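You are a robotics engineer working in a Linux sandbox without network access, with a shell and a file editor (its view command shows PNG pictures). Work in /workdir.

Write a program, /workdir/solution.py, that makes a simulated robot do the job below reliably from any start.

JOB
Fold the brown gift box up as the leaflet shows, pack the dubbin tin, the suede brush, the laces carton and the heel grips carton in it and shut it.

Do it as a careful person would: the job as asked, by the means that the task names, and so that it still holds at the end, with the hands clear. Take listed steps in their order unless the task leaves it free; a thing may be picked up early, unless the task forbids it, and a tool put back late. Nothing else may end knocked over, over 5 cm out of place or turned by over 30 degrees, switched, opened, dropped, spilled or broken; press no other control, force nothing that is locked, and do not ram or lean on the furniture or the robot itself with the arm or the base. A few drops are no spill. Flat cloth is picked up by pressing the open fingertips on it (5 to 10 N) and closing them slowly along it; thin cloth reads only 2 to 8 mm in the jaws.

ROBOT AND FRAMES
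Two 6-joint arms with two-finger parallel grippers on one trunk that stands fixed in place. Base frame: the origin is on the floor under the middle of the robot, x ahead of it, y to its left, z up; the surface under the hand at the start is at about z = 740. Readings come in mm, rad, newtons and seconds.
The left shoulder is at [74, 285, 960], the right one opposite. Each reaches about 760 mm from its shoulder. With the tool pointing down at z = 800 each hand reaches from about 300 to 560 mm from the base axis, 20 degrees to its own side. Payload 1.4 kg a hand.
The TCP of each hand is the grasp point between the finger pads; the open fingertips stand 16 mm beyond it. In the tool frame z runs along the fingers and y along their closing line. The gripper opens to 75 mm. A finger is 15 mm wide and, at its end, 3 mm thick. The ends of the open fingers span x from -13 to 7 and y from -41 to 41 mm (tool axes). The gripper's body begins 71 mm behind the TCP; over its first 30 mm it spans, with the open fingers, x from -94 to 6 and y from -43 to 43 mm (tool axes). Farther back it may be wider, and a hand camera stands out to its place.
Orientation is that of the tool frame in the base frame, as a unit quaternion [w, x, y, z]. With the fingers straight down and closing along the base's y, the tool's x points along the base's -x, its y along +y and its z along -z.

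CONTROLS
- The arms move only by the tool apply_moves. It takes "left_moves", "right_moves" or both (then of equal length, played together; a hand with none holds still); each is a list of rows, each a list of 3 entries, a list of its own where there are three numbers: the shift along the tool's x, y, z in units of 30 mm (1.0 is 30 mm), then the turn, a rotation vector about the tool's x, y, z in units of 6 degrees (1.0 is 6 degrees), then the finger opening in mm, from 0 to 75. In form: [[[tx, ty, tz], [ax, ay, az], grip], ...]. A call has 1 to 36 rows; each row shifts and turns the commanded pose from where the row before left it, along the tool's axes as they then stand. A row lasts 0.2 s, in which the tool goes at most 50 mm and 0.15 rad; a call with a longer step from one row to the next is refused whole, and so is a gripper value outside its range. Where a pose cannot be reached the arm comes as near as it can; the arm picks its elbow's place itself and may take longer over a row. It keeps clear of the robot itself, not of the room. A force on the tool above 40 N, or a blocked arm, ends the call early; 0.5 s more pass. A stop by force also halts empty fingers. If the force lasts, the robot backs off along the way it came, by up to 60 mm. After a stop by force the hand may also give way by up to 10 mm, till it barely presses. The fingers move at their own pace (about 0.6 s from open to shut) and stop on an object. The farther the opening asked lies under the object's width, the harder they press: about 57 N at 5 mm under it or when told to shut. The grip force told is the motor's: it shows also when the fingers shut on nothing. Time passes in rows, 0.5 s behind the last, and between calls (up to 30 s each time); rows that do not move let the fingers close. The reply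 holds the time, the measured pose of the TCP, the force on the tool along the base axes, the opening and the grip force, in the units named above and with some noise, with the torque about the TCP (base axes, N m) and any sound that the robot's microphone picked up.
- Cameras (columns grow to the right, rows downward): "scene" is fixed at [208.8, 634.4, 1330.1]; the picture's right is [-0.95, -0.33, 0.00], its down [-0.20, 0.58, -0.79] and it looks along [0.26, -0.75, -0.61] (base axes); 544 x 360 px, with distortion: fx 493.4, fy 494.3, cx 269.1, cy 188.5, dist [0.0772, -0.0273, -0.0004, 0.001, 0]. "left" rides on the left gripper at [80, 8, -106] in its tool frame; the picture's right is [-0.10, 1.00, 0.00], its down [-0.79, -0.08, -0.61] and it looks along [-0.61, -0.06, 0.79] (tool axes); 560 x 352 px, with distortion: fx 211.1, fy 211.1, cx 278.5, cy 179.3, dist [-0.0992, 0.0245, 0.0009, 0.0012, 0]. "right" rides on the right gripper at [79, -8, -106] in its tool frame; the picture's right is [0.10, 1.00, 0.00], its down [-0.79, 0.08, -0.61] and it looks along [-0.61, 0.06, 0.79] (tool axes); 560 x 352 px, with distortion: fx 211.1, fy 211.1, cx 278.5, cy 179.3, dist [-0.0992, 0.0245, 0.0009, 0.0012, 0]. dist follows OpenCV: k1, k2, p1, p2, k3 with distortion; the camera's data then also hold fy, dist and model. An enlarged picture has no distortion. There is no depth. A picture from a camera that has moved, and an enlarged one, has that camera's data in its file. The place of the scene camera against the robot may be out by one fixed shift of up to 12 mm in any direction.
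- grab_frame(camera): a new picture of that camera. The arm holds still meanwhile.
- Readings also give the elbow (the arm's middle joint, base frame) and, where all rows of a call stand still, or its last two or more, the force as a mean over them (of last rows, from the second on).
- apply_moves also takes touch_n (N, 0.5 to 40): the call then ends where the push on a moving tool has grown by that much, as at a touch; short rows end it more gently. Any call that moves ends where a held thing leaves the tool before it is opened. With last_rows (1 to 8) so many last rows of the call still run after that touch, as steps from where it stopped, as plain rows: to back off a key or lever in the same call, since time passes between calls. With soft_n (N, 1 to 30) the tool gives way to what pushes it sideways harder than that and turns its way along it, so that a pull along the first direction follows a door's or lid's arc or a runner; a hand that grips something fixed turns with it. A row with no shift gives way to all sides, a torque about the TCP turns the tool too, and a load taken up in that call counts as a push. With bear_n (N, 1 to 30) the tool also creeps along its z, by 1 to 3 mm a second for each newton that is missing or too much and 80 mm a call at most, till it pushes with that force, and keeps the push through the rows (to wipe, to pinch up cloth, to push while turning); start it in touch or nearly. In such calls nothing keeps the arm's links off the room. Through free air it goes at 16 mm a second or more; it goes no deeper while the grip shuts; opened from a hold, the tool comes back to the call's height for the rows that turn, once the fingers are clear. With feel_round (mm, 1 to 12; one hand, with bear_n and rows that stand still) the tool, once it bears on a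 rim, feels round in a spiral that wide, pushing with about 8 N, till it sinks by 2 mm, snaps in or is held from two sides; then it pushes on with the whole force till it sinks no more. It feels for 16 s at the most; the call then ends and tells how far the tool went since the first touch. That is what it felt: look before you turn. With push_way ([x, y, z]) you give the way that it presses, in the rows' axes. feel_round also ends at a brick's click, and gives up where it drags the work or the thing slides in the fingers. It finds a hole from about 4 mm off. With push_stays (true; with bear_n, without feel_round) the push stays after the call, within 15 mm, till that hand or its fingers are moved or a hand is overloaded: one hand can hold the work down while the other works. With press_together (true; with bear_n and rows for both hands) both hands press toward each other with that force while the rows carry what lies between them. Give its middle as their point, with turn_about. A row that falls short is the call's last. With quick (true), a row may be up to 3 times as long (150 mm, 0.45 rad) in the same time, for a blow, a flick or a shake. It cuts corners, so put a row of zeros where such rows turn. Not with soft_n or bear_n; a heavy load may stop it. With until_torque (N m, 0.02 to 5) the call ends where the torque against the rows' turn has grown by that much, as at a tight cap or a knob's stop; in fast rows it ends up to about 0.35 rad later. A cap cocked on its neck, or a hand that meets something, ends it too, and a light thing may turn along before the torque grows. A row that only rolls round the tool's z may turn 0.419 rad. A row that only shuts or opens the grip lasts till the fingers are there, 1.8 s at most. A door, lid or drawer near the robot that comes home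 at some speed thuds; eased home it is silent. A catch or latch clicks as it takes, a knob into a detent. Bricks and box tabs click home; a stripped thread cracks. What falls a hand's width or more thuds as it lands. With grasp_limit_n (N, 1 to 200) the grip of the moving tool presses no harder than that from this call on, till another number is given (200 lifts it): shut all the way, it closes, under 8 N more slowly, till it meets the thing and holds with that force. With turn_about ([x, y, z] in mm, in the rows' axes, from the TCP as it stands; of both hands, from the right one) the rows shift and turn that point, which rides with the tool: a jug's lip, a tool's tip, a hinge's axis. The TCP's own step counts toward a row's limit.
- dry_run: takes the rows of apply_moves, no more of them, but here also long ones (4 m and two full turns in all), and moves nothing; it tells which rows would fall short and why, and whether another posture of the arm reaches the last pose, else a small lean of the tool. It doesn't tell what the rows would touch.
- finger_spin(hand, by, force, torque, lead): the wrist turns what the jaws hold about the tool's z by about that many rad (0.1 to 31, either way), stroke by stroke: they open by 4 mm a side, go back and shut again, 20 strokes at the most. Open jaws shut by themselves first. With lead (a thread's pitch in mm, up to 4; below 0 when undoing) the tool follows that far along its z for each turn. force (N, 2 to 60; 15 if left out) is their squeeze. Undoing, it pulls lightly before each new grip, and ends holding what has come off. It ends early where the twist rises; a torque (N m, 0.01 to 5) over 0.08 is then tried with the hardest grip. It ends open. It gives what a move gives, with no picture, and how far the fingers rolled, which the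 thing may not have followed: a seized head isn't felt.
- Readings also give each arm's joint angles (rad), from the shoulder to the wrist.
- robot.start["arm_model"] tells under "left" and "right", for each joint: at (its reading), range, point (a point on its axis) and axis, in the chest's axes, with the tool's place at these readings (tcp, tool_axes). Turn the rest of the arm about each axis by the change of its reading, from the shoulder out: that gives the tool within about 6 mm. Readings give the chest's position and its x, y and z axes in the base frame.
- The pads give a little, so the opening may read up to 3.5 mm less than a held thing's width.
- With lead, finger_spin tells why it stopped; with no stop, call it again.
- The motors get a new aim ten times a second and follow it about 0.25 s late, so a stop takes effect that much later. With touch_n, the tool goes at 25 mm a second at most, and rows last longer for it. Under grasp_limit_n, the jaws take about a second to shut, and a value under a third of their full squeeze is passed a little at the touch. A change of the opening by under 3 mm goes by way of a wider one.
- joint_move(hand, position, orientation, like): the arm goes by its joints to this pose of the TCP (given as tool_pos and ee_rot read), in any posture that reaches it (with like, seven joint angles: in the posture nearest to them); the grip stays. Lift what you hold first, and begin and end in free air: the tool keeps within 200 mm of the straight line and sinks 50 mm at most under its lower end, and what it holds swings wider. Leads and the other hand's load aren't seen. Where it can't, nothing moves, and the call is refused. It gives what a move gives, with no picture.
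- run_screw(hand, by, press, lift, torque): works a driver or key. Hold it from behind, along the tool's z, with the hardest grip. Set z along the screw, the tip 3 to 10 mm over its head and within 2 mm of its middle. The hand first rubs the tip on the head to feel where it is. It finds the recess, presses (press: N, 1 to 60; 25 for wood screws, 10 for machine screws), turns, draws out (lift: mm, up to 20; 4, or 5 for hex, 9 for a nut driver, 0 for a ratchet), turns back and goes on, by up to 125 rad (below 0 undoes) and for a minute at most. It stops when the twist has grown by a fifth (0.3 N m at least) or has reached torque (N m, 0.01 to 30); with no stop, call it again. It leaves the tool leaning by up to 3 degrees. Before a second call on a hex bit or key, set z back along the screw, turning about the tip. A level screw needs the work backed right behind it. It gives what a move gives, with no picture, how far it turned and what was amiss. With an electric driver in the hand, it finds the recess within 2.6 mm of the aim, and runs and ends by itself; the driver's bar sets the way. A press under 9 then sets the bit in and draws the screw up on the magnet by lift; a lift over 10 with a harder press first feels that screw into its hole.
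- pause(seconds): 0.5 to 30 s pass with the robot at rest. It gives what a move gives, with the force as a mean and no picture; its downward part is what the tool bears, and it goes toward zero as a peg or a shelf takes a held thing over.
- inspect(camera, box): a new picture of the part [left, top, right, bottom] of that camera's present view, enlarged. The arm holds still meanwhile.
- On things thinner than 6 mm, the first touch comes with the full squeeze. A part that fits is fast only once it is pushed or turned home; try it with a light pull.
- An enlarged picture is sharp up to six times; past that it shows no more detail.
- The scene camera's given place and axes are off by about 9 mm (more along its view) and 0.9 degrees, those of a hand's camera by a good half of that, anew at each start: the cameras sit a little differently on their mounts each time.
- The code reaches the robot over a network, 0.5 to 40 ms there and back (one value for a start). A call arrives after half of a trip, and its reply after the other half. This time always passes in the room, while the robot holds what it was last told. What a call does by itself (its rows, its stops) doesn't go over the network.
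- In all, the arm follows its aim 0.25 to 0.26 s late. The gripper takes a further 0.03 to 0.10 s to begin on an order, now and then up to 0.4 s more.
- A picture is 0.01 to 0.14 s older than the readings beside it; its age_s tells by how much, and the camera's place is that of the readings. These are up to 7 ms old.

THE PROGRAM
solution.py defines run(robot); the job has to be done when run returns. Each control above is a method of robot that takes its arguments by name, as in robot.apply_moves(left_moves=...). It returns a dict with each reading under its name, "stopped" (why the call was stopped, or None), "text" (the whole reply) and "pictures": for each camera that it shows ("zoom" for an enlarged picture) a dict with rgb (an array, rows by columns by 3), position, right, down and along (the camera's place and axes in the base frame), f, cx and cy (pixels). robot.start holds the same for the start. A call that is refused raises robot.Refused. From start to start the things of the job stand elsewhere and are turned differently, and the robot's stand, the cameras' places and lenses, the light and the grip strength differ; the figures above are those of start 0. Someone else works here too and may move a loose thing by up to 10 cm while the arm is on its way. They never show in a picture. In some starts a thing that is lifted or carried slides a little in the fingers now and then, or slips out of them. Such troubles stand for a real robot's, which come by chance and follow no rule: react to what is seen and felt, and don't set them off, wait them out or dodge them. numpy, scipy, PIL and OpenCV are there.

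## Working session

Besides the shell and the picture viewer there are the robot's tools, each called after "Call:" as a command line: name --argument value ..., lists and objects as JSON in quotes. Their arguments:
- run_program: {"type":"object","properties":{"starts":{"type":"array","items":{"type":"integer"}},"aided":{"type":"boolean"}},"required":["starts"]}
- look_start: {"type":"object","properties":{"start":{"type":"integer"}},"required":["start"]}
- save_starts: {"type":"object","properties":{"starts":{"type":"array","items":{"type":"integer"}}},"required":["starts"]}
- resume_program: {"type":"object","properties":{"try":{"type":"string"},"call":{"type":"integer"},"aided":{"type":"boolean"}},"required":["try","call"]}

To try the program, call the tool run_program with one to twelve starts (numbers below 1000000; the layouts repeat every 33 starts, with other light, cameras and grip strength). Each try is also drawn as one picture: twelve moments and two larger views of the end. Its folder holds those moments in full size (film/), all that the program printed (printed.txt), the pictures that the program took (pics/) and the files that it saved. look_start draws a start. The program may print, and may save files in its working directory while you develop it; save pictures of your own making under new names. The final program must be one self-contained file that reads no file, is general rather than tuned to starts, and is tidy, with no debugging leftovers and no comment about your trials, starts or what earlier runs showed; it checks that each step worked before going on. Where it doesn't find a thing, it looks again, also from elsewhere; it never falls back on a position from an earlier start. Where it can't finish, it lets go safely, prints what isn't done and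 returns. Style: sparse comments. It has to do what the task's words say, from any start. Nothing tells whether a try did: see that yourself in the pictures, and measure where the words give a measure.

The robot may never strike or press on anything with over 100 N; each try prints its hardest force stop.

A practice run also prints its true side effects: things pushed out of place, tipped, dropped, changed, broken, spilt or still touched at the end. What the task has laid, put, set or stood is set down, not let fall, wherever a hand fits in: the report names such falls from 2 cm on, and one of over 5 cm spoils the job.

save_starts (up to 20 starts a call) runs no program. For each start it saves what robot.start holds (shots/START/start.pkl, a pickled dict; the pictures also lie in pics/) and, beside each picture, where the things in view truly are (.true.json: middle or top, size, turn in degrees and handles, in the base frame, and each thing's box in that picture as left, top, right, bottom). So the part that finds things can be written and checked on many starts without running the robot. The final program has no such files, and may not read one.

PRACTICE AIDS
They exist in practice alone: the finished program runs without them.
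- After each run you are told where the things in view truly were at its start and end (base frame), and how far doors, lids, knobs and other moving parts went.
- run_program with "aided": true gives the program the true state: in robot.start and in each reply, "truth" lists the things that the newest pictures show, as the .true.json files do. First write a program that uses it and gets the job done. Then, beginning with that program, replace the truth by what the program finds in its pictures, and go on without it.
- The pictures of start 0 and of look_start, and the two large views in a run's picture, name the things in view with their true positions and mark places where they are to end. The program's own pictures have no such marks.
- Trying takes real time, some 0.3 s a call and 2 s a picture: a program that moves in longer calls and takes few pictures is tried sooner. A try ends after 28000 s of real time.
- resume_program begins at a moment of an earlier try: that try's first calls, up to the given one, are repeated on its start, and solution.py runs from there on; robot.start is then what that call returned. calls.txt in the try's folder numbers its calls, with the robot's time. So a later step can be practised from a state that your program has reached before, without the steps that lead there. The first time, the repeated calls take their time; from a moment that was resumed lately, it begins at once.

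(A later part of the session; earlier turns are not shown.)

```bash
cd /workdir && cat src/fit.py src/world.py
```

```text
# ---------------------------------------------------------------- fitting the card to pictures

def in_polygon(pts, poly):
    x, y = pts[..., 0, None], pts[..., 1, None]
    a, b = poly, np.roll(poly, -1, 0)
    cross = (a[:, 1] > y) != (b[:, 1] > y)
    at = a[:, 0] + (y - a[:, 1]) * (b[:, 0] - a[:, 0]) / np.where(a[:, 1] == b[:, 1], 1, b[:, 1] - a[:, 1])
    return (cross & (x < at)).sum(-1) % 2 == 1


NAMES = list(PANELS)
OUTLINES = [np.array(PANELS[n][3], float) for n in NAMES]


def card_marks(step=9.0):
    """Points along the cuts and creases: place, outward direction, panel, and the crease's panel or -1."""
    marks = []
    for k, outline in [*enumerate(OUTLINES), *((0, np.array(s)) for s in SLOTS)]:
        hole = len(outline) == 4 and k == 0 and abs(outline[0, 0]) < 60
        for a, b in zip(outline, np.roll(outline, -1, 0)):
            length = np.linalg.norm(b - a)
            if length < 7:
                continue
            out = vec(b[1] - a[1], a[0] - b[0]) / length
            if in_polygon((a + b) / 2 + 0.3 * out, outline) != hole:
                out = -out
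            n = max(1, round((length - 3) / step))
            for t in (np.arange(n) + 0.5) / n:
                p = a + (b - a) * (1.5 + t * (length - 3)) / length
                beyond = [j for j, o in enumerate(OUTLINES) if j != k and in_polygon(p + 0.5 * out, o)]
                if not beyond:
                    marks.append((*p, *out, k, -1))
                elif PANELS[NAMES[beyond[0]]][0] == NAMES[k]:
                    marks.append((*p, *out, k, beyond[0]))
    return np.array(marks)


MARKS = card_marks()


def all_panel_poses(angles):
    out = {}
    for name, (parent, point, axis, _) in PANELS.items():
        out[name] = np.eye(4) if parent is None else out[parent] @ about(
            (*point, CARD / 2), (*axis, 0), angles.get(name, 0.0))
    return np.array([out[n] for n in NAMES])


def finger_mask(view, tool, width, held=None):
    """Where the hand's own fingers and body, and the corners of what it holds, stand in its picture."""
    mask = np.zeros(view.rgb.shape[:2], np.uint8)
    parts = [[(x, y, z) for x in (8, -95) for y in (-50, 50) for z in (-68, -80)]]
    for s in (1, -1):
        parts.append([(x, s * (width / 2 + y), z) for z, xs, ys in (
            (18, (-8, 7), (-2, 5)), (-25, (-45, 8), (-2, 14)), (-72, (-95, 8), (-2, 28))) for x in xs for y in ys])
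    for part in parts + ([] if held is None else [held]):
        px = view.pixels(move_pts(tool, part))
        cv2.fillConvexPoly(mask, cv2.convexHull(np.clip(px, -5e3, 5e3).astype(np.int32)), 1)
    return cv2.dilate(mask, np.ones((5, 5), np.uint8))


class Sight:
    """The marks of the card as one picture should show them, and how well it shows them at each sideways shift."""

    SUB = 2

    def __init__(self, view, camera, angles, reach, panels=None):
        frames = all_panel_poses(angles)
        eye = camera[:3, 3]
        m = MARKS if panels is None else MARKS[np.isin(MARKS[:, 4], [NAMES.index(n) for n in panels])]
        k, child, out = m[:, 4].astype(int), m[:, 5].astype(int), np.c_[m[:, 2:4], 0 * m[:, 0]]
        local_eye = np.einsum("nji,nj->ni", frames[:, :3, :3], eye - frames[:, :3, 3])
        local = np.c_[m[:, :2], np.full(len(m), CARD / 2)]
        to_eye = local_eye[k] - local
        to_eye /= np.linalg.norm(to_eye, axis=1)[:, None]
        facing, above = (to_eye * out).sum(1), to_eye[:, 2]
        bent = np.radians([angles.get(n, 0.0) for n in NAMES])[child] * (child >= 0)
        corner = abs(bent) > 0.45
        crease, face = (child >= 0) & ~corner, (child < 0) & (facing > 0.12)
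        beyond = above * np.cos(bent) - facing * np.sin(bent)
        inward = np.c_[-np.sin(bent / 2), np.cos(bent / 2)] * np.sign(bent)[:, None]
        grazing = np.c_[above, -facing] / (np.hypot(above, facing) + 1e-9)[:, None]
        grazing *= -np.sign((grazing * inward).sum(1))[:, None]
        hollow = (above * bent > 0) & (beyond * bent > 0)
        off = np.where(hollow[:, None], inward / np.maximum(np.cos(bent / 2), 0.4)[:, None],
                       np.where((above * beyond > 0)[:, None], -inward, grazing))
        off = np.where(corner[:, None], off, np.c_[0 * above, np.sign(above) * ~face])
        local = np.c_[local + CARD / 2 * (off[:, :1] * out + off[:, 1:] * EZ), np.ones(len(m))]
        P = np.einsum("nij,nj->ni", frames[k], local)[:, :3]
        keep = ~crease | (above > 0.15)
        for j, F in enumerate(frames):
            q, e = (P - F[:3, 3]) @ F[:3, :3], local_eye[j]
            with np.errstate(divide="ignore", invalid="ignore"):
                t = (CARD / 2 - q[:, 2]) / (e[2] - q[:, 2])
            hit = (t > 0) & (t < 1) & (k != j) & (child != j) & (abs(q[:, 2] - CARD / 2) > 1.7)
            if hit.any():
                keep[hit] &= ~in_polygon((q[hit] + t[hit, None] * (e - q[hit]))[:, :2], OUTLINES[j])

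        def shifted(d):
            return view.pixels(P + np.einsum("nij,nj->ni", frames[k][:, :3, :3], d), camera) - px

        px = view.pixels(P, camera)
        along = shifted(np.c_[-m[:, 3], m[:, 2], 0 * k] * 0.1) * 10
        scale = np.linalg.norm(along, axis=1) + 1e-9
        normal = along[:, ::-1] * (1, -1) / scale[:, None]
        wide = abs((shifted(np.where(crease[:, None], out * 4.5, EZ * CARD)) * normal).sum(1))
        keep &= view.inside(px, 4) & ((P - eye) @ camera[:3, 2] > 25) & (scale > 0.12)
        keep &= (~crease | (wide > 1.0))
        if view.mask is not None:
            at = np.clip(px, 0, view.size - 1).astype(int)
            keep &= view.mask[at[:, 1], at[:, 0]] == 0
        self.view, self.reach = view, reach
        self.k, self.local, self.px, self.normal = k[keep], local[keep], px[keep], normal[keep]
        self.crease, self.face, self.corner = crease[keep], face[keep], corner[keep]
        self.score = self.scores(along[keep], wide[keep]) if keep.any() and reach else np.zeros((0, 2 * reach * self.SUB + 1))

    def scores(self, along, wide):
        view, sub, pad = self.view, self.SUB, 14
        s = np.arange(-(self.reach + pad) * sub, (self.reach + pad) * sub + 1) / sub
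        length = np.clip(4 * np.linalg.norm(along, axis=1), 3, 9)
        t = np.linspace(-1, 1, 7)[None, :, None] * (along * (length / np.linalg.norm(along, axis=1))[:, None])[:, None]
        grid = (self.px[:, None, None] + t[:, :, None] + s[:, None] * self.normal[:, None, None]).astype(np.float32)
        grid = grid.reshape(-1, len(s), 2)
        strip = cv2.remap(view.tones(), grid, None, cv2.INTER_LINEAR, borderValue=(0, 0, 0, 1))
        strip = strip.reshape(len(self.px), 7, len(s), 4).mean(1)
        total = np.cumsum(strip, 1)
        rows, mid = np.arange(len(strip))[:, None], np.arange(pad * sub, len(s) - pad * sub)[None]

        def mean(lo, hi):
            lo, hi = (np.round(np.broadcast_to(x, len(strip)) * sub).astype(int)[:, None] for x in (lo, hi))
            return (total[rows, mid + hi] - total[rows, mid + lo - 1]) / (hi - lo + 1)[..., None]

        half = np.clip(wide / 2, 0.5, 7)
        core = np.maximum(half - 0.5, 0.5) * np.where(self.crease, 0.7, 1)
        near, far = half + 0.8, half + np.where(self.crease, 1.8 + 0.7 * half, 2.3)
        middle, left, right = mean(-core, core), mean(-far, -near), mean(near, far)
        dl, dr = left[..., 0] - middle[..., 0], right[..., 0] - middle[..., 0]
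        dark = np.maximum(0.75 * np.minimum(dl, dr) + 0.25 * np.minimum(np.maximum(dl, dr), 3 * np.minimum(dl, dr)), 0)

        def jump(at):
            slope = (mean(at + 3, at + 5) - mean(at + 0.5, at + 2.5) + mean(at - 2.5, at - 0.5) - mean(at - 5, at - 3)) / 2
            return np.linalg.norm((mean(at + 0.5, at + 2) - mean(at - 2, at - 0.5) - slope)[..., :3] * (1, 1.5, 1.5), axis=-1)

        r = dark / np.where(self.crease, 0.03, np.clip(0.04 * wide, 0.04, 0.2))[:, None]
        borders = (jump(-half) + jump(half)) / 0.2
        r = np.where(self.face[:, None], np.maximum(r, borders), np.where(self.crease[:, None], r, jump(0) / 0.05))
        score = r * r / (1 + r * r) * (0.8 + 0.2 * r / np.maximum(ndimage.maximum_filter1d(r, 13, 1), 1e-6)) ** 3
        return (score * (np.maximum(left[..., 3], right[..., 3]) < 0.05)).astype(np.float32)

    def shifts(self, camera, angles):
        P = np.einsum("nij,nj->ni", all_panel_poses(angles)[self.k], self.local)[:, :3]
        return ((self.view.pixels(P, camera) - self.px) * self.normal).sum(1)


def carried_by(name):
    """The panel and those that hang on it."""
    return [name, *(n for child in NAMES if PANELS[child][0] == name for n in carried_by(child))]


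def scan_fold(view, camera, angles, name, low, high):
    """How well the picture shows the panel at each angle: the angles, and a value for each."""
    tried = np.arange(low, high + 1, 1.5 if name in ("back", "lid") else 3)
    values = []
    for a in tried:
        score = Sight(view, camera, {**angles, name: a}, 6, carried_by(name)).score
        near = score[:, 8:17] * np.exp(-0.5 * (np.arange(-4, 5) / 3.5) ** 2)
        values.append((near.max(1, initial=0) - 0.5 * score.mean(1) - 0.25).sum())
    return tried, np.array(values)


def climb(score, J, prior_at, x, widths):
    """Moves x (in units of its prior spread) so that the shifts J x sit on peaks of the score rows."""
    s = (np.arange(score.shape[1]) - score.shape[1] // 2) / Sight.SUB
    for width in widths:
        for _ in range(3):
            w = score * np.exp(-0.5 * ((s - (J @ x)[:, None]) / width) ** 2)
            mass = w.sum(1) + 1e-9
            target = w @ s / mass
            weight = np.minimum(mass / (Sight.SUB * min(width, 1.5) * 1.5), 1) ** 2 / (0.5 + width) ** 2
            H = (J.T * weight) @ J + np.eye(len(x))
            x = np.linalg.solve(H, (J.T * weight) @ target + prior_at)
    return x, H


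def score_at(score, shifts):
    at = np.clip(np.round(shifts * Sight.SUB).astype(int) + score.shape[1] // 2, 0, score.shape[1] - 1)
    return score[np.arange(len(score)), at]


class Fit:
    """Finds the parameters for which scene(x) = (camera poses in the box frame, folds) matches the pictures."""

    def __init__(self, views, scene, spread, panels=None, tries=6000):
        spread = np.array(spread, float)
        rng = np.random.default_rng(0)
        x = np.zeros(len(spread))
        for stage, reach in enumerate((None, 8, 5)):
            cameras, angles = scene(x * spread)
            if reach is None:
                probe = [Sight(v, c, angles, 1, panels) for v, c in zip(views, cameras)]
                swing = np.linalg.norm(self.slopes(probe, scene, x, spread), axis=1)
                reach = int(np.clip(2.8 * np.percentile(swing, 80), 6, 45)) if len(swing) else 6
            sights = [Sight(v, c, angles, reach, panels) for v, c in zip(views, cameras)]
            score = np.concatenate([s.score for s in sights])
            J = self.slopes(sights, scene, x, spread)
            if len(score) < 4:
                self.x, self.H, self.count, self.quality, self.sights = x * spread, np.eye(len(x)), 0, 0.0, []
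                self.sigma = spread
                return
            score -= 0.7 * score.mean(1, keepdims=True)
            peaks = np.maximum(score, 0)
            if stage == 0:
                step = self.search(score, peaks, J, rng, tries, reach)
            else:
                step, H = climb(peaks, J, -x, np.zeros(len(x)), (2.5, 1.5, 1) if stage == 1 else (1.2, 0.8))
            x = x + step
        self.x, self.H, self.sights = x * spread, H, sights
        self.sigma = np.sqrt(np.diag(np.linalg.inv(H))) * spread
        self.hits = score_at(ndimage.maximum_filter1d(peaks, 3, 1), J @ step)
        self.k = np.concatenate([s.k for s in sights])
        self.count, self.quality = len(self.hits), float(self.hits.mean())

    @staticmethod
    def slopes(sights, scene, x, spread):
        columns = []
        for d in np.eye(len(x)) * 0.02:
            cameras, angles = scene((x + d) * spread)
            columns.append(np.concatenate([s.shifts(c, angles) for s, c in zip(sights, cameras)]) / 0.02)
        return np.array(columns).T

    @staticmethod
    def search(score, peaks, J, rng, tries, reach):
        n = J.shape[1]
        X, value = rng.normal(size=(tries, n)) * 1.1, None
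        for blur, noise in ((reach / 9, 0.35), (reach / 14, 0.18), (reach / 22, 0.08), (reach / 30, 0)):
            soft = ndimage.gaussian_filter1d(score, max(blur, 0.7) * Sight.SUB, axis=1) * max(blur / 1.2, 1)
            value = score_at(soft, X @ J.T).sum(1) - 0.25 * (X * X).sum(1)
            X = X[np.argsort(-value)[:60]]
            if noise:
                X = np.concatenate([X, np.repeat(X, tries // 120, 0) + noise * rng.normal(size=(tries // 120 * 60, n))])
        ends = [climb(peaks, J, np.zeros(n), x, (3, 2, 1.2))[0] for x in X[:48:6]]
        return max(ends, key=lambda x: score_at(score, J @ x).sum() - 0.25 * x @ x)


# Outline of a finger: (z, x) of the slanted edge of its inner face, (z, thickness) of its straight edge.
FINGER_SLANT = np.array([(-32, -38.9), (-24, -33.4), (-16, -28.2), (-8, -23.2), (0, -18), (6, -12.9), (10, -9.3),
                         (13, -6.7)])
FINGER_BACK = np.array([(-54, 24.2), (-46, 22.3), (-38, 19), (-30, 15.6), (-22, 12.3), (-14, 9), (-6, 6.8), (0, 5.7),
                        (6, 4.7), (10, 3.9)])


def camera_mount(view, mount, width):
    """The camera's true pose on the tool, from the outline of the fingers in its picture, and how well it fits."""
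    marks = []
    for s in (1, -1):
        marks += [((x, s * width / 2, z), (d, 0, 1), -EX)
                  for (z, x), d in zip(FINGER_SLANT, np.gradient(*FINGER_SLANT.T[::-1]))]
        marks += [((6, s * (width / 2 + y), z), (0, s * d, 1), s * EY)
                  for (z, y), d in zip(FINGER_BACK, np.gradient(*FINGER_BACK.T[::-1]))]
        marks.append(((6, s * (width / 2 + 1.3), 16), EY, EX))
    P, along, outward = np.array(marks).transpose(1, 0, 2)

    def camera(x):
        return mount @ pose(rotv(np.radians(x[:3] * 0.5)), x[3:] * (4, 4, 7))

    x = np.zeros(6)
    for reach in (40, 6):
        px = view.pixels(P, camera(x))
        t = view.pixels(P + 0.1 * along, camera(x)) - px
        t /= np.linalg.norm(t, axis=1)[:, None]
        n = t[:, ::-1] * (1, -1)
        n *= np.sign(((view.pixels(P + 0.1 * outward, camera(x)) - px) * n).sum(1))[:, None]
        s = np.arange(-2 * reach - 4, 2 * reach + 5) / 2
        grid = px[:, None, None] + vec(-1.2, 0, 1.2)[:, None, None] * t[:, None, None] + s[:, None] * n[:, None, None]
        strip = cv2.remap(view.tones(), grid.reshape(-1, len(s), 2).astype(np.float32), None, cv2.INTER_LINEAR)
        strip = strip.reshape(len(P), 3, len(s), 4).mean(1)
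        light = np.exp(strip[..., 0])
        warm = light * (0.5 + strip[..., 1] + strip[..., 2])
        r = np.maximum(2 * (warm[:, 6:-2] - warm[:, 2:-6]) / (light[:, 8:] + light[:, :-8]), 0)
        score = r / (r + 0.3) * (r / np.maximum(ndimage.maximum_filter1d(r, 9, 1), 1e-6)) ** 4
        J = np.array([((view.pixels(P, camera(x + d)) - px) * n).sum(1) / 0.02 for d in np.eye(6) * 0.02]).T
        score, J = np.tile(score, (5, 1)), np.tile(J, (5, 1))
        if reach > 6:
            step = Fit.search(score - 0.7 * score.mean(1, keepdims=True), 2 * score, J, np.random.default_rng(0), 6000,
                              reach)
        else:
            step = climb(2 * score, J, -x, np.zeros(6), (2, 1.2, 0.8))[0]
        x = x + step
    return camera(x), float(score_at(score, J @ step).mean())


# ---------------------------------------------------------------- what is known of the arms and the box

FOLDS = NAMES[1:]
JOINT_DOUBT = vec(1.2, 1.5, 2.0, 3.0, 2.5, 2.5)  # degrees, fixed for a start
PLAY_DOUBT = vec(0.45, 0.5, 0.6, 0.9, 0.7, 0.9)  # degrees, changes as a joint moves


class World:
    """A Kalman filter over the joints' errors, the box's place and its folds."""

    def __init__(self, rig, place):
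        self.rig = rig
        self.mean = np.r_[np.zeros(24), place, np.zeros(len(FOLDS))]
        self.cov = np.diag(np.r_[JOINT_DOUBT, PLAY_DOUBT, JOINT_DOUBT, PLAY_DOUBT, np.zeros(3 + len(FOLDS))] ** 2)

    @property
    def place(self):
        return self.mean[24:27].copy()

    @property
    def box(self):
        return lying(self.place)

    @property
    def angles(self):
        return dict(zip(FOLDS, self.mean[27:]))

    def loosen(self, shift, turn):
        self.cov[24:27, 24:27] += np.diag(vec(shift, shift, turn) ** 2)

    def moved_to(self, box_in_tool, tool):
        box = tool @ box_in_tool
        self.mean[24:27] = box[0, 3], box[1, 3], heading(box[:3, 0])
        self.loosen(9, 4)

    def expect(self, name, angle, doubt=0.0):
        k = 27 + FOLDS.index(name)
        self.mean[k], self.cov[k], self.cov[:, k] = angle, 0, 0
        self.cov[k, k] = doubt ** 2

    def age(self, hand):
        arm, k = self.rig.arm[hand], 6 + 12 * HANDS.index(hand)
        keep = np.ones(len(self.mean))
        keep[k:k + 6] = 0.97 * np.exp(-np.degrees(arm.travel) / 12)
        arm.travel = np.zeros(6)
        self.mean *= keep
        self.cov *= np.outer(keep, keep)
        self.cov[k:k + 6, k:k + 6] += np.diag(PLAY_DOUBT ** 2 * (1 - keep[k:k + 6] ** 2))

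    def picture(self, hand, held=None):
        arm = self.rig.arm[hand]
        reply = self.rig.robot.grab_frame(camera=hand)
        view = View(reply["pictures"][hand])
        if arm.mount is None or arm.mount_quality < 0.4 and arm.width > 70:
            mount, quality = camera_mount(view, inv(arm.read) @ view.T, arm.width)
            print("mount", hand, mount[:3, 3], round(quality, 2))  #dev
            if quality >= arm.mount_quality:
                arm.mount, arm.mount_quality = mount, quality
        view.mask = finger_mask(view, view.T @ inv(arm.mount), arm.width, held)
        self.reply = reply  #dev
        self.age(hand)
        return view

    def camera(self, hand):
        return self.rig.arm[hand].true() @ self.rig.arm[hand].mount

    def fitted(self, hand, view, mean, cov):
        """The fit of a hand's picture to that belief, and the belief after it."""
        arm, k = self.rig.arm[hand], 12 * HANDS.index(hand)
        free = [j for j in range(27, len(mean)) if cov[j, j] > 0.01]
        pick = np.eye(len(mean))
        A = np.r_[pick[k:k + 6] + pick[k + 6:k + 12], pick[24:27], pick[free]]
        S = A @ cov @ A.T
        L, known = np.linalg.cholesky(S), dict(zip(FOLDS, mean[27:]))

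        def scene(z):
            y = A @ mean + L @ z
            camera = arm_frames(hand, arm.q + np.radians(y[:6]))[-1] @ arm.mount
            return [inv(lying(y[6:9])) @ camera], {**known, **{FOLDS[j - 27]: a for j, a in zip(free, y[9:])}}

        fit = Fit([view], scene, np.full(len(S), 1.3))
        left = np.linalg.inv(np.eye(len(S)) + 0.5 * (fit.H - np.eye(len(S))) / 1.3 ** 2)
        gain = cov @ A.T @ np.linalg.inv(S)
        return fit, mean + gain @ L @ fit.x, cov - gain @ (S - L @ left @ L.T) @ gain.T

    def believe(self, mean, cov):
        self.mean, self.cov = mean, cov
        for i, h in enumerate(HANDS):
            self.rig.arm[h].set_offset(np.radians(mean[12 * i:12 * i + 6] + mean[12 * i + 6:12 * i + 12]))

    def take(self, hand, view):
        """Takes the picture into account if it shows the box about as believed."""
        fit, mean, cov = self.fitted(hand, view, self.mean, self.cov)
        self.fit = fit  #dev
        if fit.count < 25 or fit.quality < 0.33:
            return False
        self.believe(mean, cov)
        return True

    def try_place(self, views, place, doubt):
        """The belief after the pictures, with the box near that place: (merit, quality, mean, cov)."""
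        mean, cov, fits = self.mean.copy(), self.cov.copy(), []
        mean[24:27], cov[24:27], cov[:, 24:27] = place, 0, 0
        cov[24:27, 24:27] = np.diag(vec(doubt, doubt, 2.5) ** 2)
        for hand, view in views.items():
            fit, *after = self.fitted(hand, view, mean, cov)
            fits.append(fit)
            if fit.count >= 25 and fit.quality > 0.33:
                mean, cov = after
        quality = max((f.quality for f in fits if f.count >= 60), default=0)
        return sum((f.quality - 0.3) * f.count for f in fits), quality, mean, cov

    def search(self, views, places, doubt):
        """Looks for the box at these places, and at those that would look much like the best of them."""
        tried = [self.try_place(views, place, doubt) for place in places]
        x, y, turn = max(tried, key=lambda t: t[0])[2][24:27]
        twins = [(43, 0), (-43, 0)] + [(u, 180) for u in (-43, 0, 43, 110)] * bool(max(self.mean[27:]) < 20)
        tried += [self.try_place(views, (*move_pts(lying((x, y, turn)), u * EX)[:2], wrap(turn + more)), 10) for u, more in twins]
        _, quality, mean, cov = max(tried, key=lambda t: t[0])
        print("search", [(round(t[0]), round(t[1], 2)) for t in tried], mean[24:27])  #dev
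        if quality > 0.41:
            self.believe(mean, cov)
        return quality > 0.41
```

```bash
cd /workdir && cat src/search.py; cat tmp/head.py tmp/e.py b.sh rr.sh; cat tmp/f1.py; cat fake.py
```

```text
# ---------------------------------------------------------------- searching pictures

class Plane:
    """A picture as it would look from above at one level, in a square round a point."""

    def __init__(self, view, camera, z, centre, half, cell):
        self.view, self.camera, self.z, self.cell = view, camera, z, cell
        self.n = fft.next_fast_len(int(2 * half / cell))
        self.origin = np.asarray(centre[:2], float) - self.n * cell / 2
        fine = (np.indices((2 * self.n, 2 * self.n)).transpose(1, 2, 0) / 2 - 0.25) * cell + self.origin
        points = np.dstack([fine, np.full(fine.shape[:2], z)])
        px = np.where(((points - camera[:3, 3]) @ camera[:3, 2] > 20)[..., None], view.pixels(points, camera), -9)
        tones = cv2.remap(view.tones(), px.astype(np.float32), None, cv2.INTER_LINEAR, borderValue=(0, 0, 0, 1))
        seen = cv2.erode((tones[..., 3] < 0.01).astype(np.uint8), np.ones((7, 7), np.uint8))
        light = cv2.GaussianBlur(tones[..., :3], (0, 0), 0.8) * np.float32([1, 1.2, 1.2])
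        slope = cv2.Sobel(light, -1, 0, 1) + 1j * cv2.Sobel(light, -1, 1, 0)
        power = (abs(slope) ** 2).sum(2)
        field = seen * (slope * slope).sum(2) / (power + 6 * np.median(power[seen > 0] if seen.any() else power) + 1e-6)
        self.tones, field = (a.reshape(self.n, 2, self.n, 2, -1).mean((1, 3)) for a in (tones, field))
        near, far = (ndimage.gaussian_filter(field[..., 0], s) for s in (0.9, 4))
        self.edges = fft.fft2((near - far).astype(np.complex64))
        self.seen = self.tones[..., 3] < 0.01
        self.tint = self.tones[..., :3] - (np.median(self.tones[self.seen, :3], 0) if self.seen.any() else 0)
        self.dark = fft.fft2(np.clip(-0.35 - self.tint[..., 0], 0, 0.6) / 0.6 * self.seen)

    def points(self):
        cells = np.indices((self.n, self.n)).transpose(1, 2, 0) * self.cell + self.origin
        return np.dstack([cells, np.full(cells.shape[:2], self.z)])

    def summed(self, spectrum, offsets, weights):
        pattern = np.zeros((self.n, self.n), np.complex64)
        np.add.at(pattern, tuple(np.round(offsets[:, :2] / self.cell).astype(int).T % self.n), weights)
        return fft.ifft2(spectrum * fft.fft2(pattern).conj()).real

    def match(self, offsets, normals):
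        """For each cell, how well edges with these normals lie at these offsets from it."""
        return self.summed(self.edges, offsets, (normals[:, :2] @ (1, 1j)) ** 2)

    def peaks(self, values, turns, centre, radius, count, spacing):
        """The best places (value, x, y, turn) within the radius of the centre, from a map for each turn."""
        cells = self.points()[..., :2]
        values, found = np.where(np.linalg.norm(cells - centre[:2], axis=2) < radius, values, -9e9), []
        for _ in range(count):
            k, i, j = np.unravel_index(values.argmax(), values.shape)
            found.append((values[k, i, j], *cells[i, j], turns[k]))
            r = int(spacing / self.cell)
            values[abs(wrap(turns - turns[k])) < 25, max(i - r, 0):i + r + 1, max(j - r, 0):j + r + 1] = -9e9
        return found


def search_box(view, camera, angles, centre, radius, turns):
    """Likely places of the box, the best first."""
    plane, maps = Plane(view, camera, TABLE + 2, centre, radius + 200, 3.0), []
    down = View({"rgb": view.rgb[:1, :1], "right": EY, "down": EX, "along": -EZ, "position": camera[:3, 3], "f": 200, "cx": 9e3, "cy": 9e3})
    down.size = vec(18e3, 18e3)
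    for turn in turns:
        sight = Sight(down, inv(lying((*centre[:2], turn))) @ down.T, angles, 0)
        maps.append(plane.match(down.on_level(sight.px, plane.z)[:, :2] - centre[:2], sight.normal[:, ::-1]))
    return plane.peaks(np.array(maps), turns, centre, radius, 4, 25)


# An item's top against the table round it, with the spread: log brightness, log red/green, log green/blue.
TINTS = {
    "laces carton": ((-0.25, 0.38, -0.14), (0.45, 0.17, 0.1)),
    "heel grips carton": ((-0.35, -0.48, -0.11), (0.4, 0.14, 0.08)),
    "suede brush": ((-0.03, 0.05, 0.12), (0.24, 0.05, 0.09)),
    "dubbin tin": ((-0.5, 0.24, 0.03), (0.42, 0.2, 0.22)),
}


def likeness(item, tint):
    mean, spread = TINTS[item.name]
    return 1 / (1 + ((((tint - mean) / spread) ** 2).sum(-1) / 6) ** 2)


def item_map(item, T, plane):
    """For each cell of the plane, how well it shows the item there, as seen when it lies at T."""
    half, eye = item.size / 2, plane.camera[:3, 3]
    if item.round:
        out = np.array([(math.cos(a), math.sin(a), 0) for a in np.arange(56) * math.pi / 28])
        rim = out * half[0]
    else:
        rim, out = np.array([(s * half[k] * e + t * (EX + EY - e), s * e) for k, e in enumerate((EX, EY)) for s in (1, -1)
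                             for t in np.linspace(-1, 1, int(half[1 - k] / 1.5)) * (half[1 - k] - 3)]).transpose(1, 0, 2)
    rim, out = move_pts(T, rim), out @ T[:3, :3].T

    def seen(P, z):
        return eye + (P + z * EZ - eye) * (plane.z - eye[2]) / (T[2, 3] + z - eye[2]) - T[:3, 3]

    rim -= out * (item.bristles or item.round)
    top, foot = seen(rim, item.size[2] - 2.5 * item.bristles), seen(rim, 0)
    side, across = ((foot - top) * out).sum(1) > 2.5, out @ T[:3, 1]
    parts = [plane.match(np.r_[top[k], foot[k & side]], np.r_[out[k], out[k & side]]) / (k.sum() + (k & side).sum())
             for k in (across > 0.6, across < -0.6, abs(across) <= 0.6)]
    value = 1 / np.mean([1 / (np.maximum(p, 0) + 0.04) for p in parts], 0) - 0.04
    if item.bristles:
        band = ((top + 2 * foot) / 3)[((foot - top) * out).sum(1) > np.where(abs(across) > 0.6, 6, 18)]
        dark = plane.summed(plane.dark, np.r_[band, top - 7 * out], np.r_[np.full(len(band), 1 / (len(band) + 3)), np.full(len(top), -2 / len(top))])
        value *= np.maximum(1 - 0.5 * len(band) / (len(band) + 3) + 1.3 * dark, 0)
    return value


def fit_item(view, camera, item, place):
    """How well the picture shows the item near that place, and where."""
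    plane = Plane(view, camera, TABLE + item.size[2], place, 90, 1.8)
    turns = place[2] + (vec(0) if item.round else np.arange(-8, 9, 2))
    maps = np.array([item_map(item, lying((*place[:2], turn)), plane) for turn in turns])
    value, *place = plane.peaks(maps, turns, vec(*place), 14, 1, 0)[0]
    local = abs(move_pts(inv(lying(place)), plane.points())[..., :2])
    beyond = np.linalg.norm(local, axis=2) - item.size[0] / 2 if item.round else (local - item.size[:2] / 2).max(2)
    inner, ring = (plane.tint[part & plane.seen] for part in (beyond < -5, abs(beyond - 25) < 12))
    if len(inner) < 0.6 * (beyond < -5).sum() or len(ring) < 200:
        return 0.0, vec(*place)
    table = np.median(ring[ring[:, 0] >= np.percentile(ring[:, 0], 30)], 0)
    return value * likeness(item, np.median(inner, 0) - table), vec(*place)


def search_item(view, camera, item, low, high):
    """Likely places of the item between two corners of the table, as (value, place), the best first."""
    turns, found = vec(0) if item.round else np.arange(0, 180, 7.5), []
    for centre in product(*(np.linspace(a, b, 2 * math.ceil((b - a) / 130) + 1)[1::2] for a, b in zip(low, high))):
        d = vec(*centre, TABLE) - camera[:3, 3]
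        if -d[2] < 0.5 * np.linalg.norm(d) or d @ camera[:3, 2] < 20 or not view.inside(view.pixels(d + camera[:3, 3], camera), -60):
            continue
        plane = Plane(view, camera, TABLE + item.size[2], centre, 160, 2.5)
        like = 0.3 + cv2.blur(likeness(item, cv2.blur(plane.tint, (5, 5))) * plane.seen, (5, 5))
        maps = np.array([item_map(item, lying((*centre, turn)), plane) * like for turn in turns])
        found += plane.peaks(maps, turns, vec(*centre), 94, 2, 20)
    found = [fit_item(view, camera, item, p[1:]) for p in sorted(found, reverse=True)[:6]]
    return sorted(found, key=lambda f: -f[0])
import sys,glob,os,pickle,copy,traceback; sys.path.insert(0,'/workdir')
from dev import *
TN={'front':'front wall','rim':'wall top','inner':'inner wall','back':'back wall','lid':'lid','flap':'lid flap'}
for _s,_n in((1,'left'),(-1,'right')):
    TN['side',_s]=_n+' side'; TN['front ear',_s]=_n+' front ear'; TN['back ear',_s]=_n+' back ear'; TN['wing',_s]=_n+' lid wing'
_pic=World.picture
def _picture(W,hand,held=None):
    v=_pic(W,hand,held)
    W.rig.robot.meta[W.rig.robot.n]=dict(mean=W.mean.copy(),cov=W.cov.copy(),mount=W.rig.arm[hand].mount,mask=np.packbits(v.mask))
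    return v
World.picture=_picture
def errs(W,r):
    T={t['name']:t for t in r.get('truth') or []}; B=true_box(T.values(),pose,rot,EZ); out=''
    if B is not None: out=f"d{(W.place[:2]-B[:2,3]).round().astype(int).tolist()}{wrap(W.place[2]-heading(B[:3,0])):+.0f}"
    for k,n in TN.items():
        t=T.get('brown gift box '+n)
        if t and abs(t['now']-W.angles[k])>4: out+=f" !{SHORT[n]}~{W.angles[k]:.0f}"
    return out
_take=World.take
def _tk(W,hand,*a,**k):
    ok=_take(W,hand,*a,**k); print(W.rig.robot.n,'look',hand,'ok' if ok else 'BAD',f'q={W.fit.quality:.2f} n={W.fit.count}',errs(W,W.reply),tsum(W.reply)); return ok
World.take=_tk
_print=print
def print(*a):
    with open('dev.txt','a') as f: _print(*a,file=f)
def mark(J,h,tag='',cam=None,box=None):
    if not J.robot.start.get('truth'): return
    rig=J.rig; a=rig.arm[h]; W=J.world; snd=[l for l in rig.last['text'].split('\n') if 'sound' in l.lower() or 'click' in l.lower()]
    r=rig.robot.inspect(camera=cam or h,box=list(box)) if box else rig.robot.grab_frame(camera=cam or h)
    T=inv(W.box)@a.true(); G=inv(W.box)@a.goal.T
    print(rig.robot.n,tag,'at',move_pts(T,a.goal.at),'err',move_pts(T,a.goal.at)-move_pts(G,a.goal.at),'F',a.force@W.box[:3,:3],'w',a.width,rig.last[h+'_grip_force'],tsum(r),*snd)
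Job.mark=mark
def zoom(J,p=(0,0,20),half=90):
    v=View(J.scene0); c=v.pixels(move_pts(J.world.box,p)); c=np.clip(c,(half,half*.66),v.size-(half,half*.66))
    J.robot.inspect(camera='scene',box=[int(c[0]-half),int(c[1]-half*.66),int(c[0]+half),int(c[1]+half*.66)])
def ckpt(J,name):
    r=J.robot; r.pause(seconds=0.5); J.rig.note(r.log[-1][2])
    W={k:v for k,v in J.world.__dict__.items() if k not in('rig','fit','view','reply','seen')}
    arms={h:{**a.__dict__,'goal':a.goal.__dict__} for h,a in J.rig.arm.items()}
    j={k:v for k,v in J.__dict__.items() if k not in('robot','rig','world')}; j['clicks']=J.rig.clicks
    for k in('items','packed'): j[k]={n:(i.T,tuple(i.size)) for n,i in j[k].items()}
    os.makedirs('/workdir/ck',exist_ok=True)
    pickle.dump((name,r.n,W,arms,j),open(f"ck_{name}_{r.n}_{J.rig.last['clock']:.1f}.pkl",'wb')); print('CKPT',name,'call',r.n)
def restore(J):
    fs=sorted(glob.glob(f"/workdir/runs/*/ck_*_{J.robot.start['clock']:.1f}.pkl"),key=os.path.getmtime)
    mid=None
    if not fs:
        fs=glob.glob(MID[0]); mid=pickle.load(open(MID[1],'rb'))[MID[2]][3]
    name,n,W,arms,j=pickle.load(open(fs[-1],'rb')); J.robot.n=n; J.robot.n0=n
    J.world=World.__new__(World); J.world.__dict__.update(W); J.world.rig=J.rig; J.rig.clicks=j.pop('clicks',0); J.__dict__.update(j)
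    for k in('items','packed'): setattr(J,k,{n:Item(n,*a) for n,a in getattr(J,k).items()})
    for h,a in arms.items():
        g=Step(np.eye(4),0); g.__dict__.update(a['goal']); J.rig.arm[h].__dict__.update({**a,'goal':g})
    if mid:
        for h,(aim,T,qg,way) in mid.items():
            a=J.rig.arm[h]; a.aim,a.q_goal,a.way=aim,qg,way; a.goal=Step(T,a.goal.grip); a.update(J.robot.start)
    print('resumed',name,n); return name
def run(robot):
    robot=Logged(robot); J=Job(robot); rig=J.rig; n=None; t0=time.time()
    robot.extra=lambda:{h:(a.aim.copy(),a.goal.T.copy(),a.q_goal.copy(),a.way.copy()) for h,a in rig.arm.items()}
    try:
        done=restore(J) if robot.start['clock']>0.01 else None
        if done is None: J.scene0=robot.start['pictures']['scene']
        names=[n for n,_ in STAGES]
        for n,f in STAGES[names.index(done)+1 if done else 0:]:
            f(J); ckpt(J,n)
        _print('ALL DONE',robot.n,round(time.time()-t0))
    except Exception as e:
        print('TROUBLE',e, traceback.format_exc().split('\n')[-9:-2]); _print('TROUBLE in',n,robot.n,repr(e))
        for c in('scene','left','right'): print(robot.n+1,tsum(robot.grab_frame(camera=c)))
    finally: robot.save()
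def item_errs(J):
    for t in J.robot.start.get('truth') or []:
        if t['name'] in J.items:
            T=J.items[t['name']].T; print('   item',t['name'],T[:2,3]-t['centre'][:2],round((heading(T[:3,0])-t['yaw']+90)%180-90))
def lies(J,cam):
    for t in J.robot.grab_frame(camera=cam).get('truth') or []:
        if t['name'] in J.packed: print('   lies',t['name'],move_pts(inv(J.world.box),t['centre']),round(wrap(t['yaw']-J.world.place[2])),t['tilt'])
def survey(J): J.survey(); item_errs(J); print(J.low,J.high,J.work)
STAGES=[('survey',survey)]
STAGES+=[(f'side{s}',lambda J,s=s:J.fold_up(('side',s),80,142,22)) for s in(1,-1)]
cd /workdir; (for f in $(cat order.txt); do cat src/$f.py; done; cat tmp/head.py ${1:-tmp/e.py}) > solution.py; python3 -m py_compile solution.py
# rr.sh pattern [grep -v regex] [width]
cd /workdir; for d in $(ls -d runs/$1*); do echo "== $d"; grep -vE "${2:-^\$}" $d/dev.txt | sed -E 's/ at \[[^]]*\]//; s/ +/ /g' | cut -c1-${3:-150}; done
from fake import *
import io,contextlib,traceback
from multiprocessing import Pool
def one(s):
    J=fake_job(s); W=J.world; out=io.StringIO(); t=time.time(); stage='survey'; mer=[]
    with contextlib.redirect_stdout(out):
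      try:
        J.survey()
        for sd in(1,-1):
            stage='side'; h,w=J.one_way(('side',sd),lever_moves(('side',sd))); J.travel(h,w.set_for(0).stand(-2,75,up=55).moved(W.box)); W.expect(('side',sd),86)
        stage='shift'; J.shift_box(J.work)
        if 'short' not in sys.argv:
          for n in(('front ear',1),('front ear',-1),('back ear',-1),('back ear',1)): stage=n; J.fold_ear(n)
          stage='pry'; h,w=J.one_way('rim',across(Pry,(0,-18,18))); J.travel(h,w.astride(-2,50).moved(W.box)); stage='front'; J.rig.clicks=2; J.seat(*J.fold_front())
          for n,a in((('wing',1),88),(('wing',-1),88),('flap',54)):
            stage=n; h,w=J.one_way(n,lever_moves(n)); J.travel(h,w.set_for(0).stand(-2,75,up=55).moved(W.box)); W.expect(n,a)
          stage='back'; J.fold_back()
        else:
          for k,v in FOLDED.items(): W.expect(k,v)
        for n in ITEMS: stage=n; J.pack(n)
        stage='shut'; J.shut(); stage='ok'
      except Trouble as e: stage=f'{stage}: {e}'
    txt=out.getvalue(); open(f'tmp/fake/{s}.txt','w').write(txt)
    return f"{s} {stage} t={time.time()-t:.0f} sides {[l.split()[3] for l in txt.split(chr(10)) if l.startswith('way (') and 'side' in l]} picks {txt.count('carry')} shifts {txt.count('shift')} work {J.work} bounds {J.low} {J.high}"
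if __name__=='__main__':
    os.makedirs('tmp/fake',exist_ok=True)
    for l in Pool(2).imap(one,[int(a) for a in sys.argv[1:] if a.isdigit()] or range(33)): print(l,flush=True)
"""Kinematic stand-in: runs the job's planning without the simulator."""
from lib import *
class FakeRobot:
    def __init__(s,start): s.start=start; s.n=0
class FakeRig(Rig):
    hold=None
    def play(s,left=None,right=None,**o):
        for h,p in(('left',left),('right',right)):
            if not p: continue
            a=s.arm[h]
            if min(a.room(x.T) for x in p)<-0.005: raise Trouble(f'the {h} hand cannot reach')
            a.goal=p[-1]; a.q=joints_for(h,p[-1].T)[0]; a.q_goal=a.q.copy(); a.width=max(p[-1].grip,s.hold or 0) ; s.rows+=len(p); s.log.append((h,p))
        s.calls+=1; return s.last
    def grip(s,h,w,limit):
        a=s.arm[h]; a.goal=Step(a.goal.T,w,a.goal.force,a.goal.at); a.width=max(w,s.hold or 0); s.calls+=1
    def settle(s,*a,**k): pass
    def wait(s,*a): pass
def fake_job(layout,place=None,angles={},noise=0):
    st=pickle.load(open(f'/workdir/shots/{layout}/start.pkl','rb')); T=shot_truth(layout); b=T['brown gift box']
    J=Job(FakeRobot(st)); J.rig=FakeRig(J.robot); J.rig.rows=J.rig.calls=0; J.rig.log=[]
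    J.world=World(J.rig,place if place is not None else (*b['centre'][:2],wrap(b['yaw']+90)))
    for k,v in angles.items(): J.world.expect(k,v)
    J.true_items={n:Item(n,lying((*T[n]['centre'][:2],T[n]['yaw']))) for n in ITEMS}
    return J
World.picture=lambda *a,**k:None
Job.look=Job.mark=Job.find=Job.find_box=lambda *a,**k:None
def _fi(J,names,*a):
    for p in LOOKOUTS: J.lookout(p)
    J.items=J.true_items
Job.find_items=_fi
_pick=Job.pick
def _pk(J,name,*a):
    J.rig.hold=J.items[name].size[1]-1.5
    try: return _pick(J,name,*a)
    finally: J.rig.hold=None
Job.pick=_pk
FOLDED={n:88 for n in FOLDS}; FOLDED.update(back=47,lid=1,flap=54)
```

```bash
cd /workdir && sh b.sh && cat dev.py && cat lib.py && echo built
```

```text
"""Development harness: logs every call."""
import pickle, atexit, time
import numpy as np
np.set_printoptions(precision=1,suppress=True,linewidth=170)
class Logged:
    def __init__(s,robot):
        s.r=robot; s.start=robot.start; s.Refused=robot.Refused; s.log=[('start',{},robot.start,None)]; s.extra=None; s.n=0; s.n0=0; s.meta={}
    def __getattr__(s,name):
        f=getattr(s.r,name)
        def call(**kw):
            s.n+=1
            r=f(**kw)
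            s.log.append((name,kw,r,s.extra() if s.extra else None)); return r
        return call
    def save(s): pickle.dump([('skip',{},{},None)]*s.n0+s.log,open('log.pkl','wb')); pickle.dump(s.meta,open('meta.pkl','wb'))
def true_box(truth,pose,rot,EZ):
    b=[t for t in truth if t['name']=='brown gift box']
    if not b: return None
    b=b[0]
    return pose(rot(EZ,b['yaw']+90),(b['centre'][0],b['centre'][1],740))
SHORT={'left side':'Ls','right side':'Rs','left front ear':'Lfe','right front ear':'Rfe','left back ear':'Lbe','right back ear':'Rbe','front wall':'fw','wall top':'wt','inner wall':'iw','back wall':'bw','lid':'lid','lid flap':'flap','left lid wing':'Lw','right lid wing':'Rw'}
def tsum(r):
    out=[]
    for t in r.get('truth') or []:
        n=t['name']
        if n=='brown gift box': out.append(f"box{[int(x) for x in t['centre']]}y{t['yaw']+90:.0f}t{t['tilt']}")
        elif n.startswith('brown') and 'now' in t and abs(t['now'])>0.5: out.append(f"{SHORT[n[15:]]}={t['now']:.0f}")
    return ' '.join(out)
import sys,pickle,time,glob,os,json; sys.path.insert(0,'/workdir')
for _f in open('/workdir/order.txt').read().split(): exec(compile(open(f'/workdir/src/{_f}.py').read(),_f,'exec'))
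from dev import *
from PIL import Image
def rdpose(r,h):
    w,x,y,z=r[h+'_ee_rot']; return pose(Rotation.from_quat([x,y,z,w]).as_matrix(),r[h+'_tool_pos'])
def draw(v,cam,angles,im=None,col=(0,255,255),sc=1):
    im=cv2.resize(v.rgb,None,fx=sc,fy=sc,interpolation=cv2.INTER_CUBIC) if im is None else im
    s=Sight(v,cam,angles,1)
    for p,f,c in zip(s.px,s.face,s.crease):
        cv2.circle(im,tuple((((p+.5)*sc-.5)*16).astype(int).tolist()),int(16*1.0),(255,0,0) if f else (0,0,255) if c else col,-1,cv2.LINE_AA,4)
    return im
def sheet(ims,ncol,fn='/workdir/tmp/m.png'):
    h=max(i.shape[0] for i in ims); w=max(i.shape[1] for i in ims); nr=(len(ims)+ncol-1)//ncol
    M=np.zeros((nr*h,ncol*w,3),np.uint8)
    for k,i in enumerate(ims): M[k//ncol*h:k//ncol*h+i.shape[0],k%ncol*w:k%ncol*w+i.shape[1]]=i
    Image.fromarray(M).save(fn)
def hand_views(L):
    last=None
    for i,(n,kw,r,C) in enumerate(L):
        if 'left_tool_pos' in r: last=r
        if n in('grab_frame','inspect') and kw['camera']!='scene':
            h=kw['camera']; v=View(list(r['pictures'].values())[0]); T=rdpose(last,h)
            v.mask=finger_mask(v,T,last[h+'_gripper_width'])
            yield i,h,v,T,last,r,C
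def shot_truth(s):
    T={}
    for c in('scene','left','right'):
        d=json.load(open(f'/workdir/shots/{s}/pics/000_{c}.true.json'))
        for t in d['things']: T[t['name']]=t
    return T
built
```

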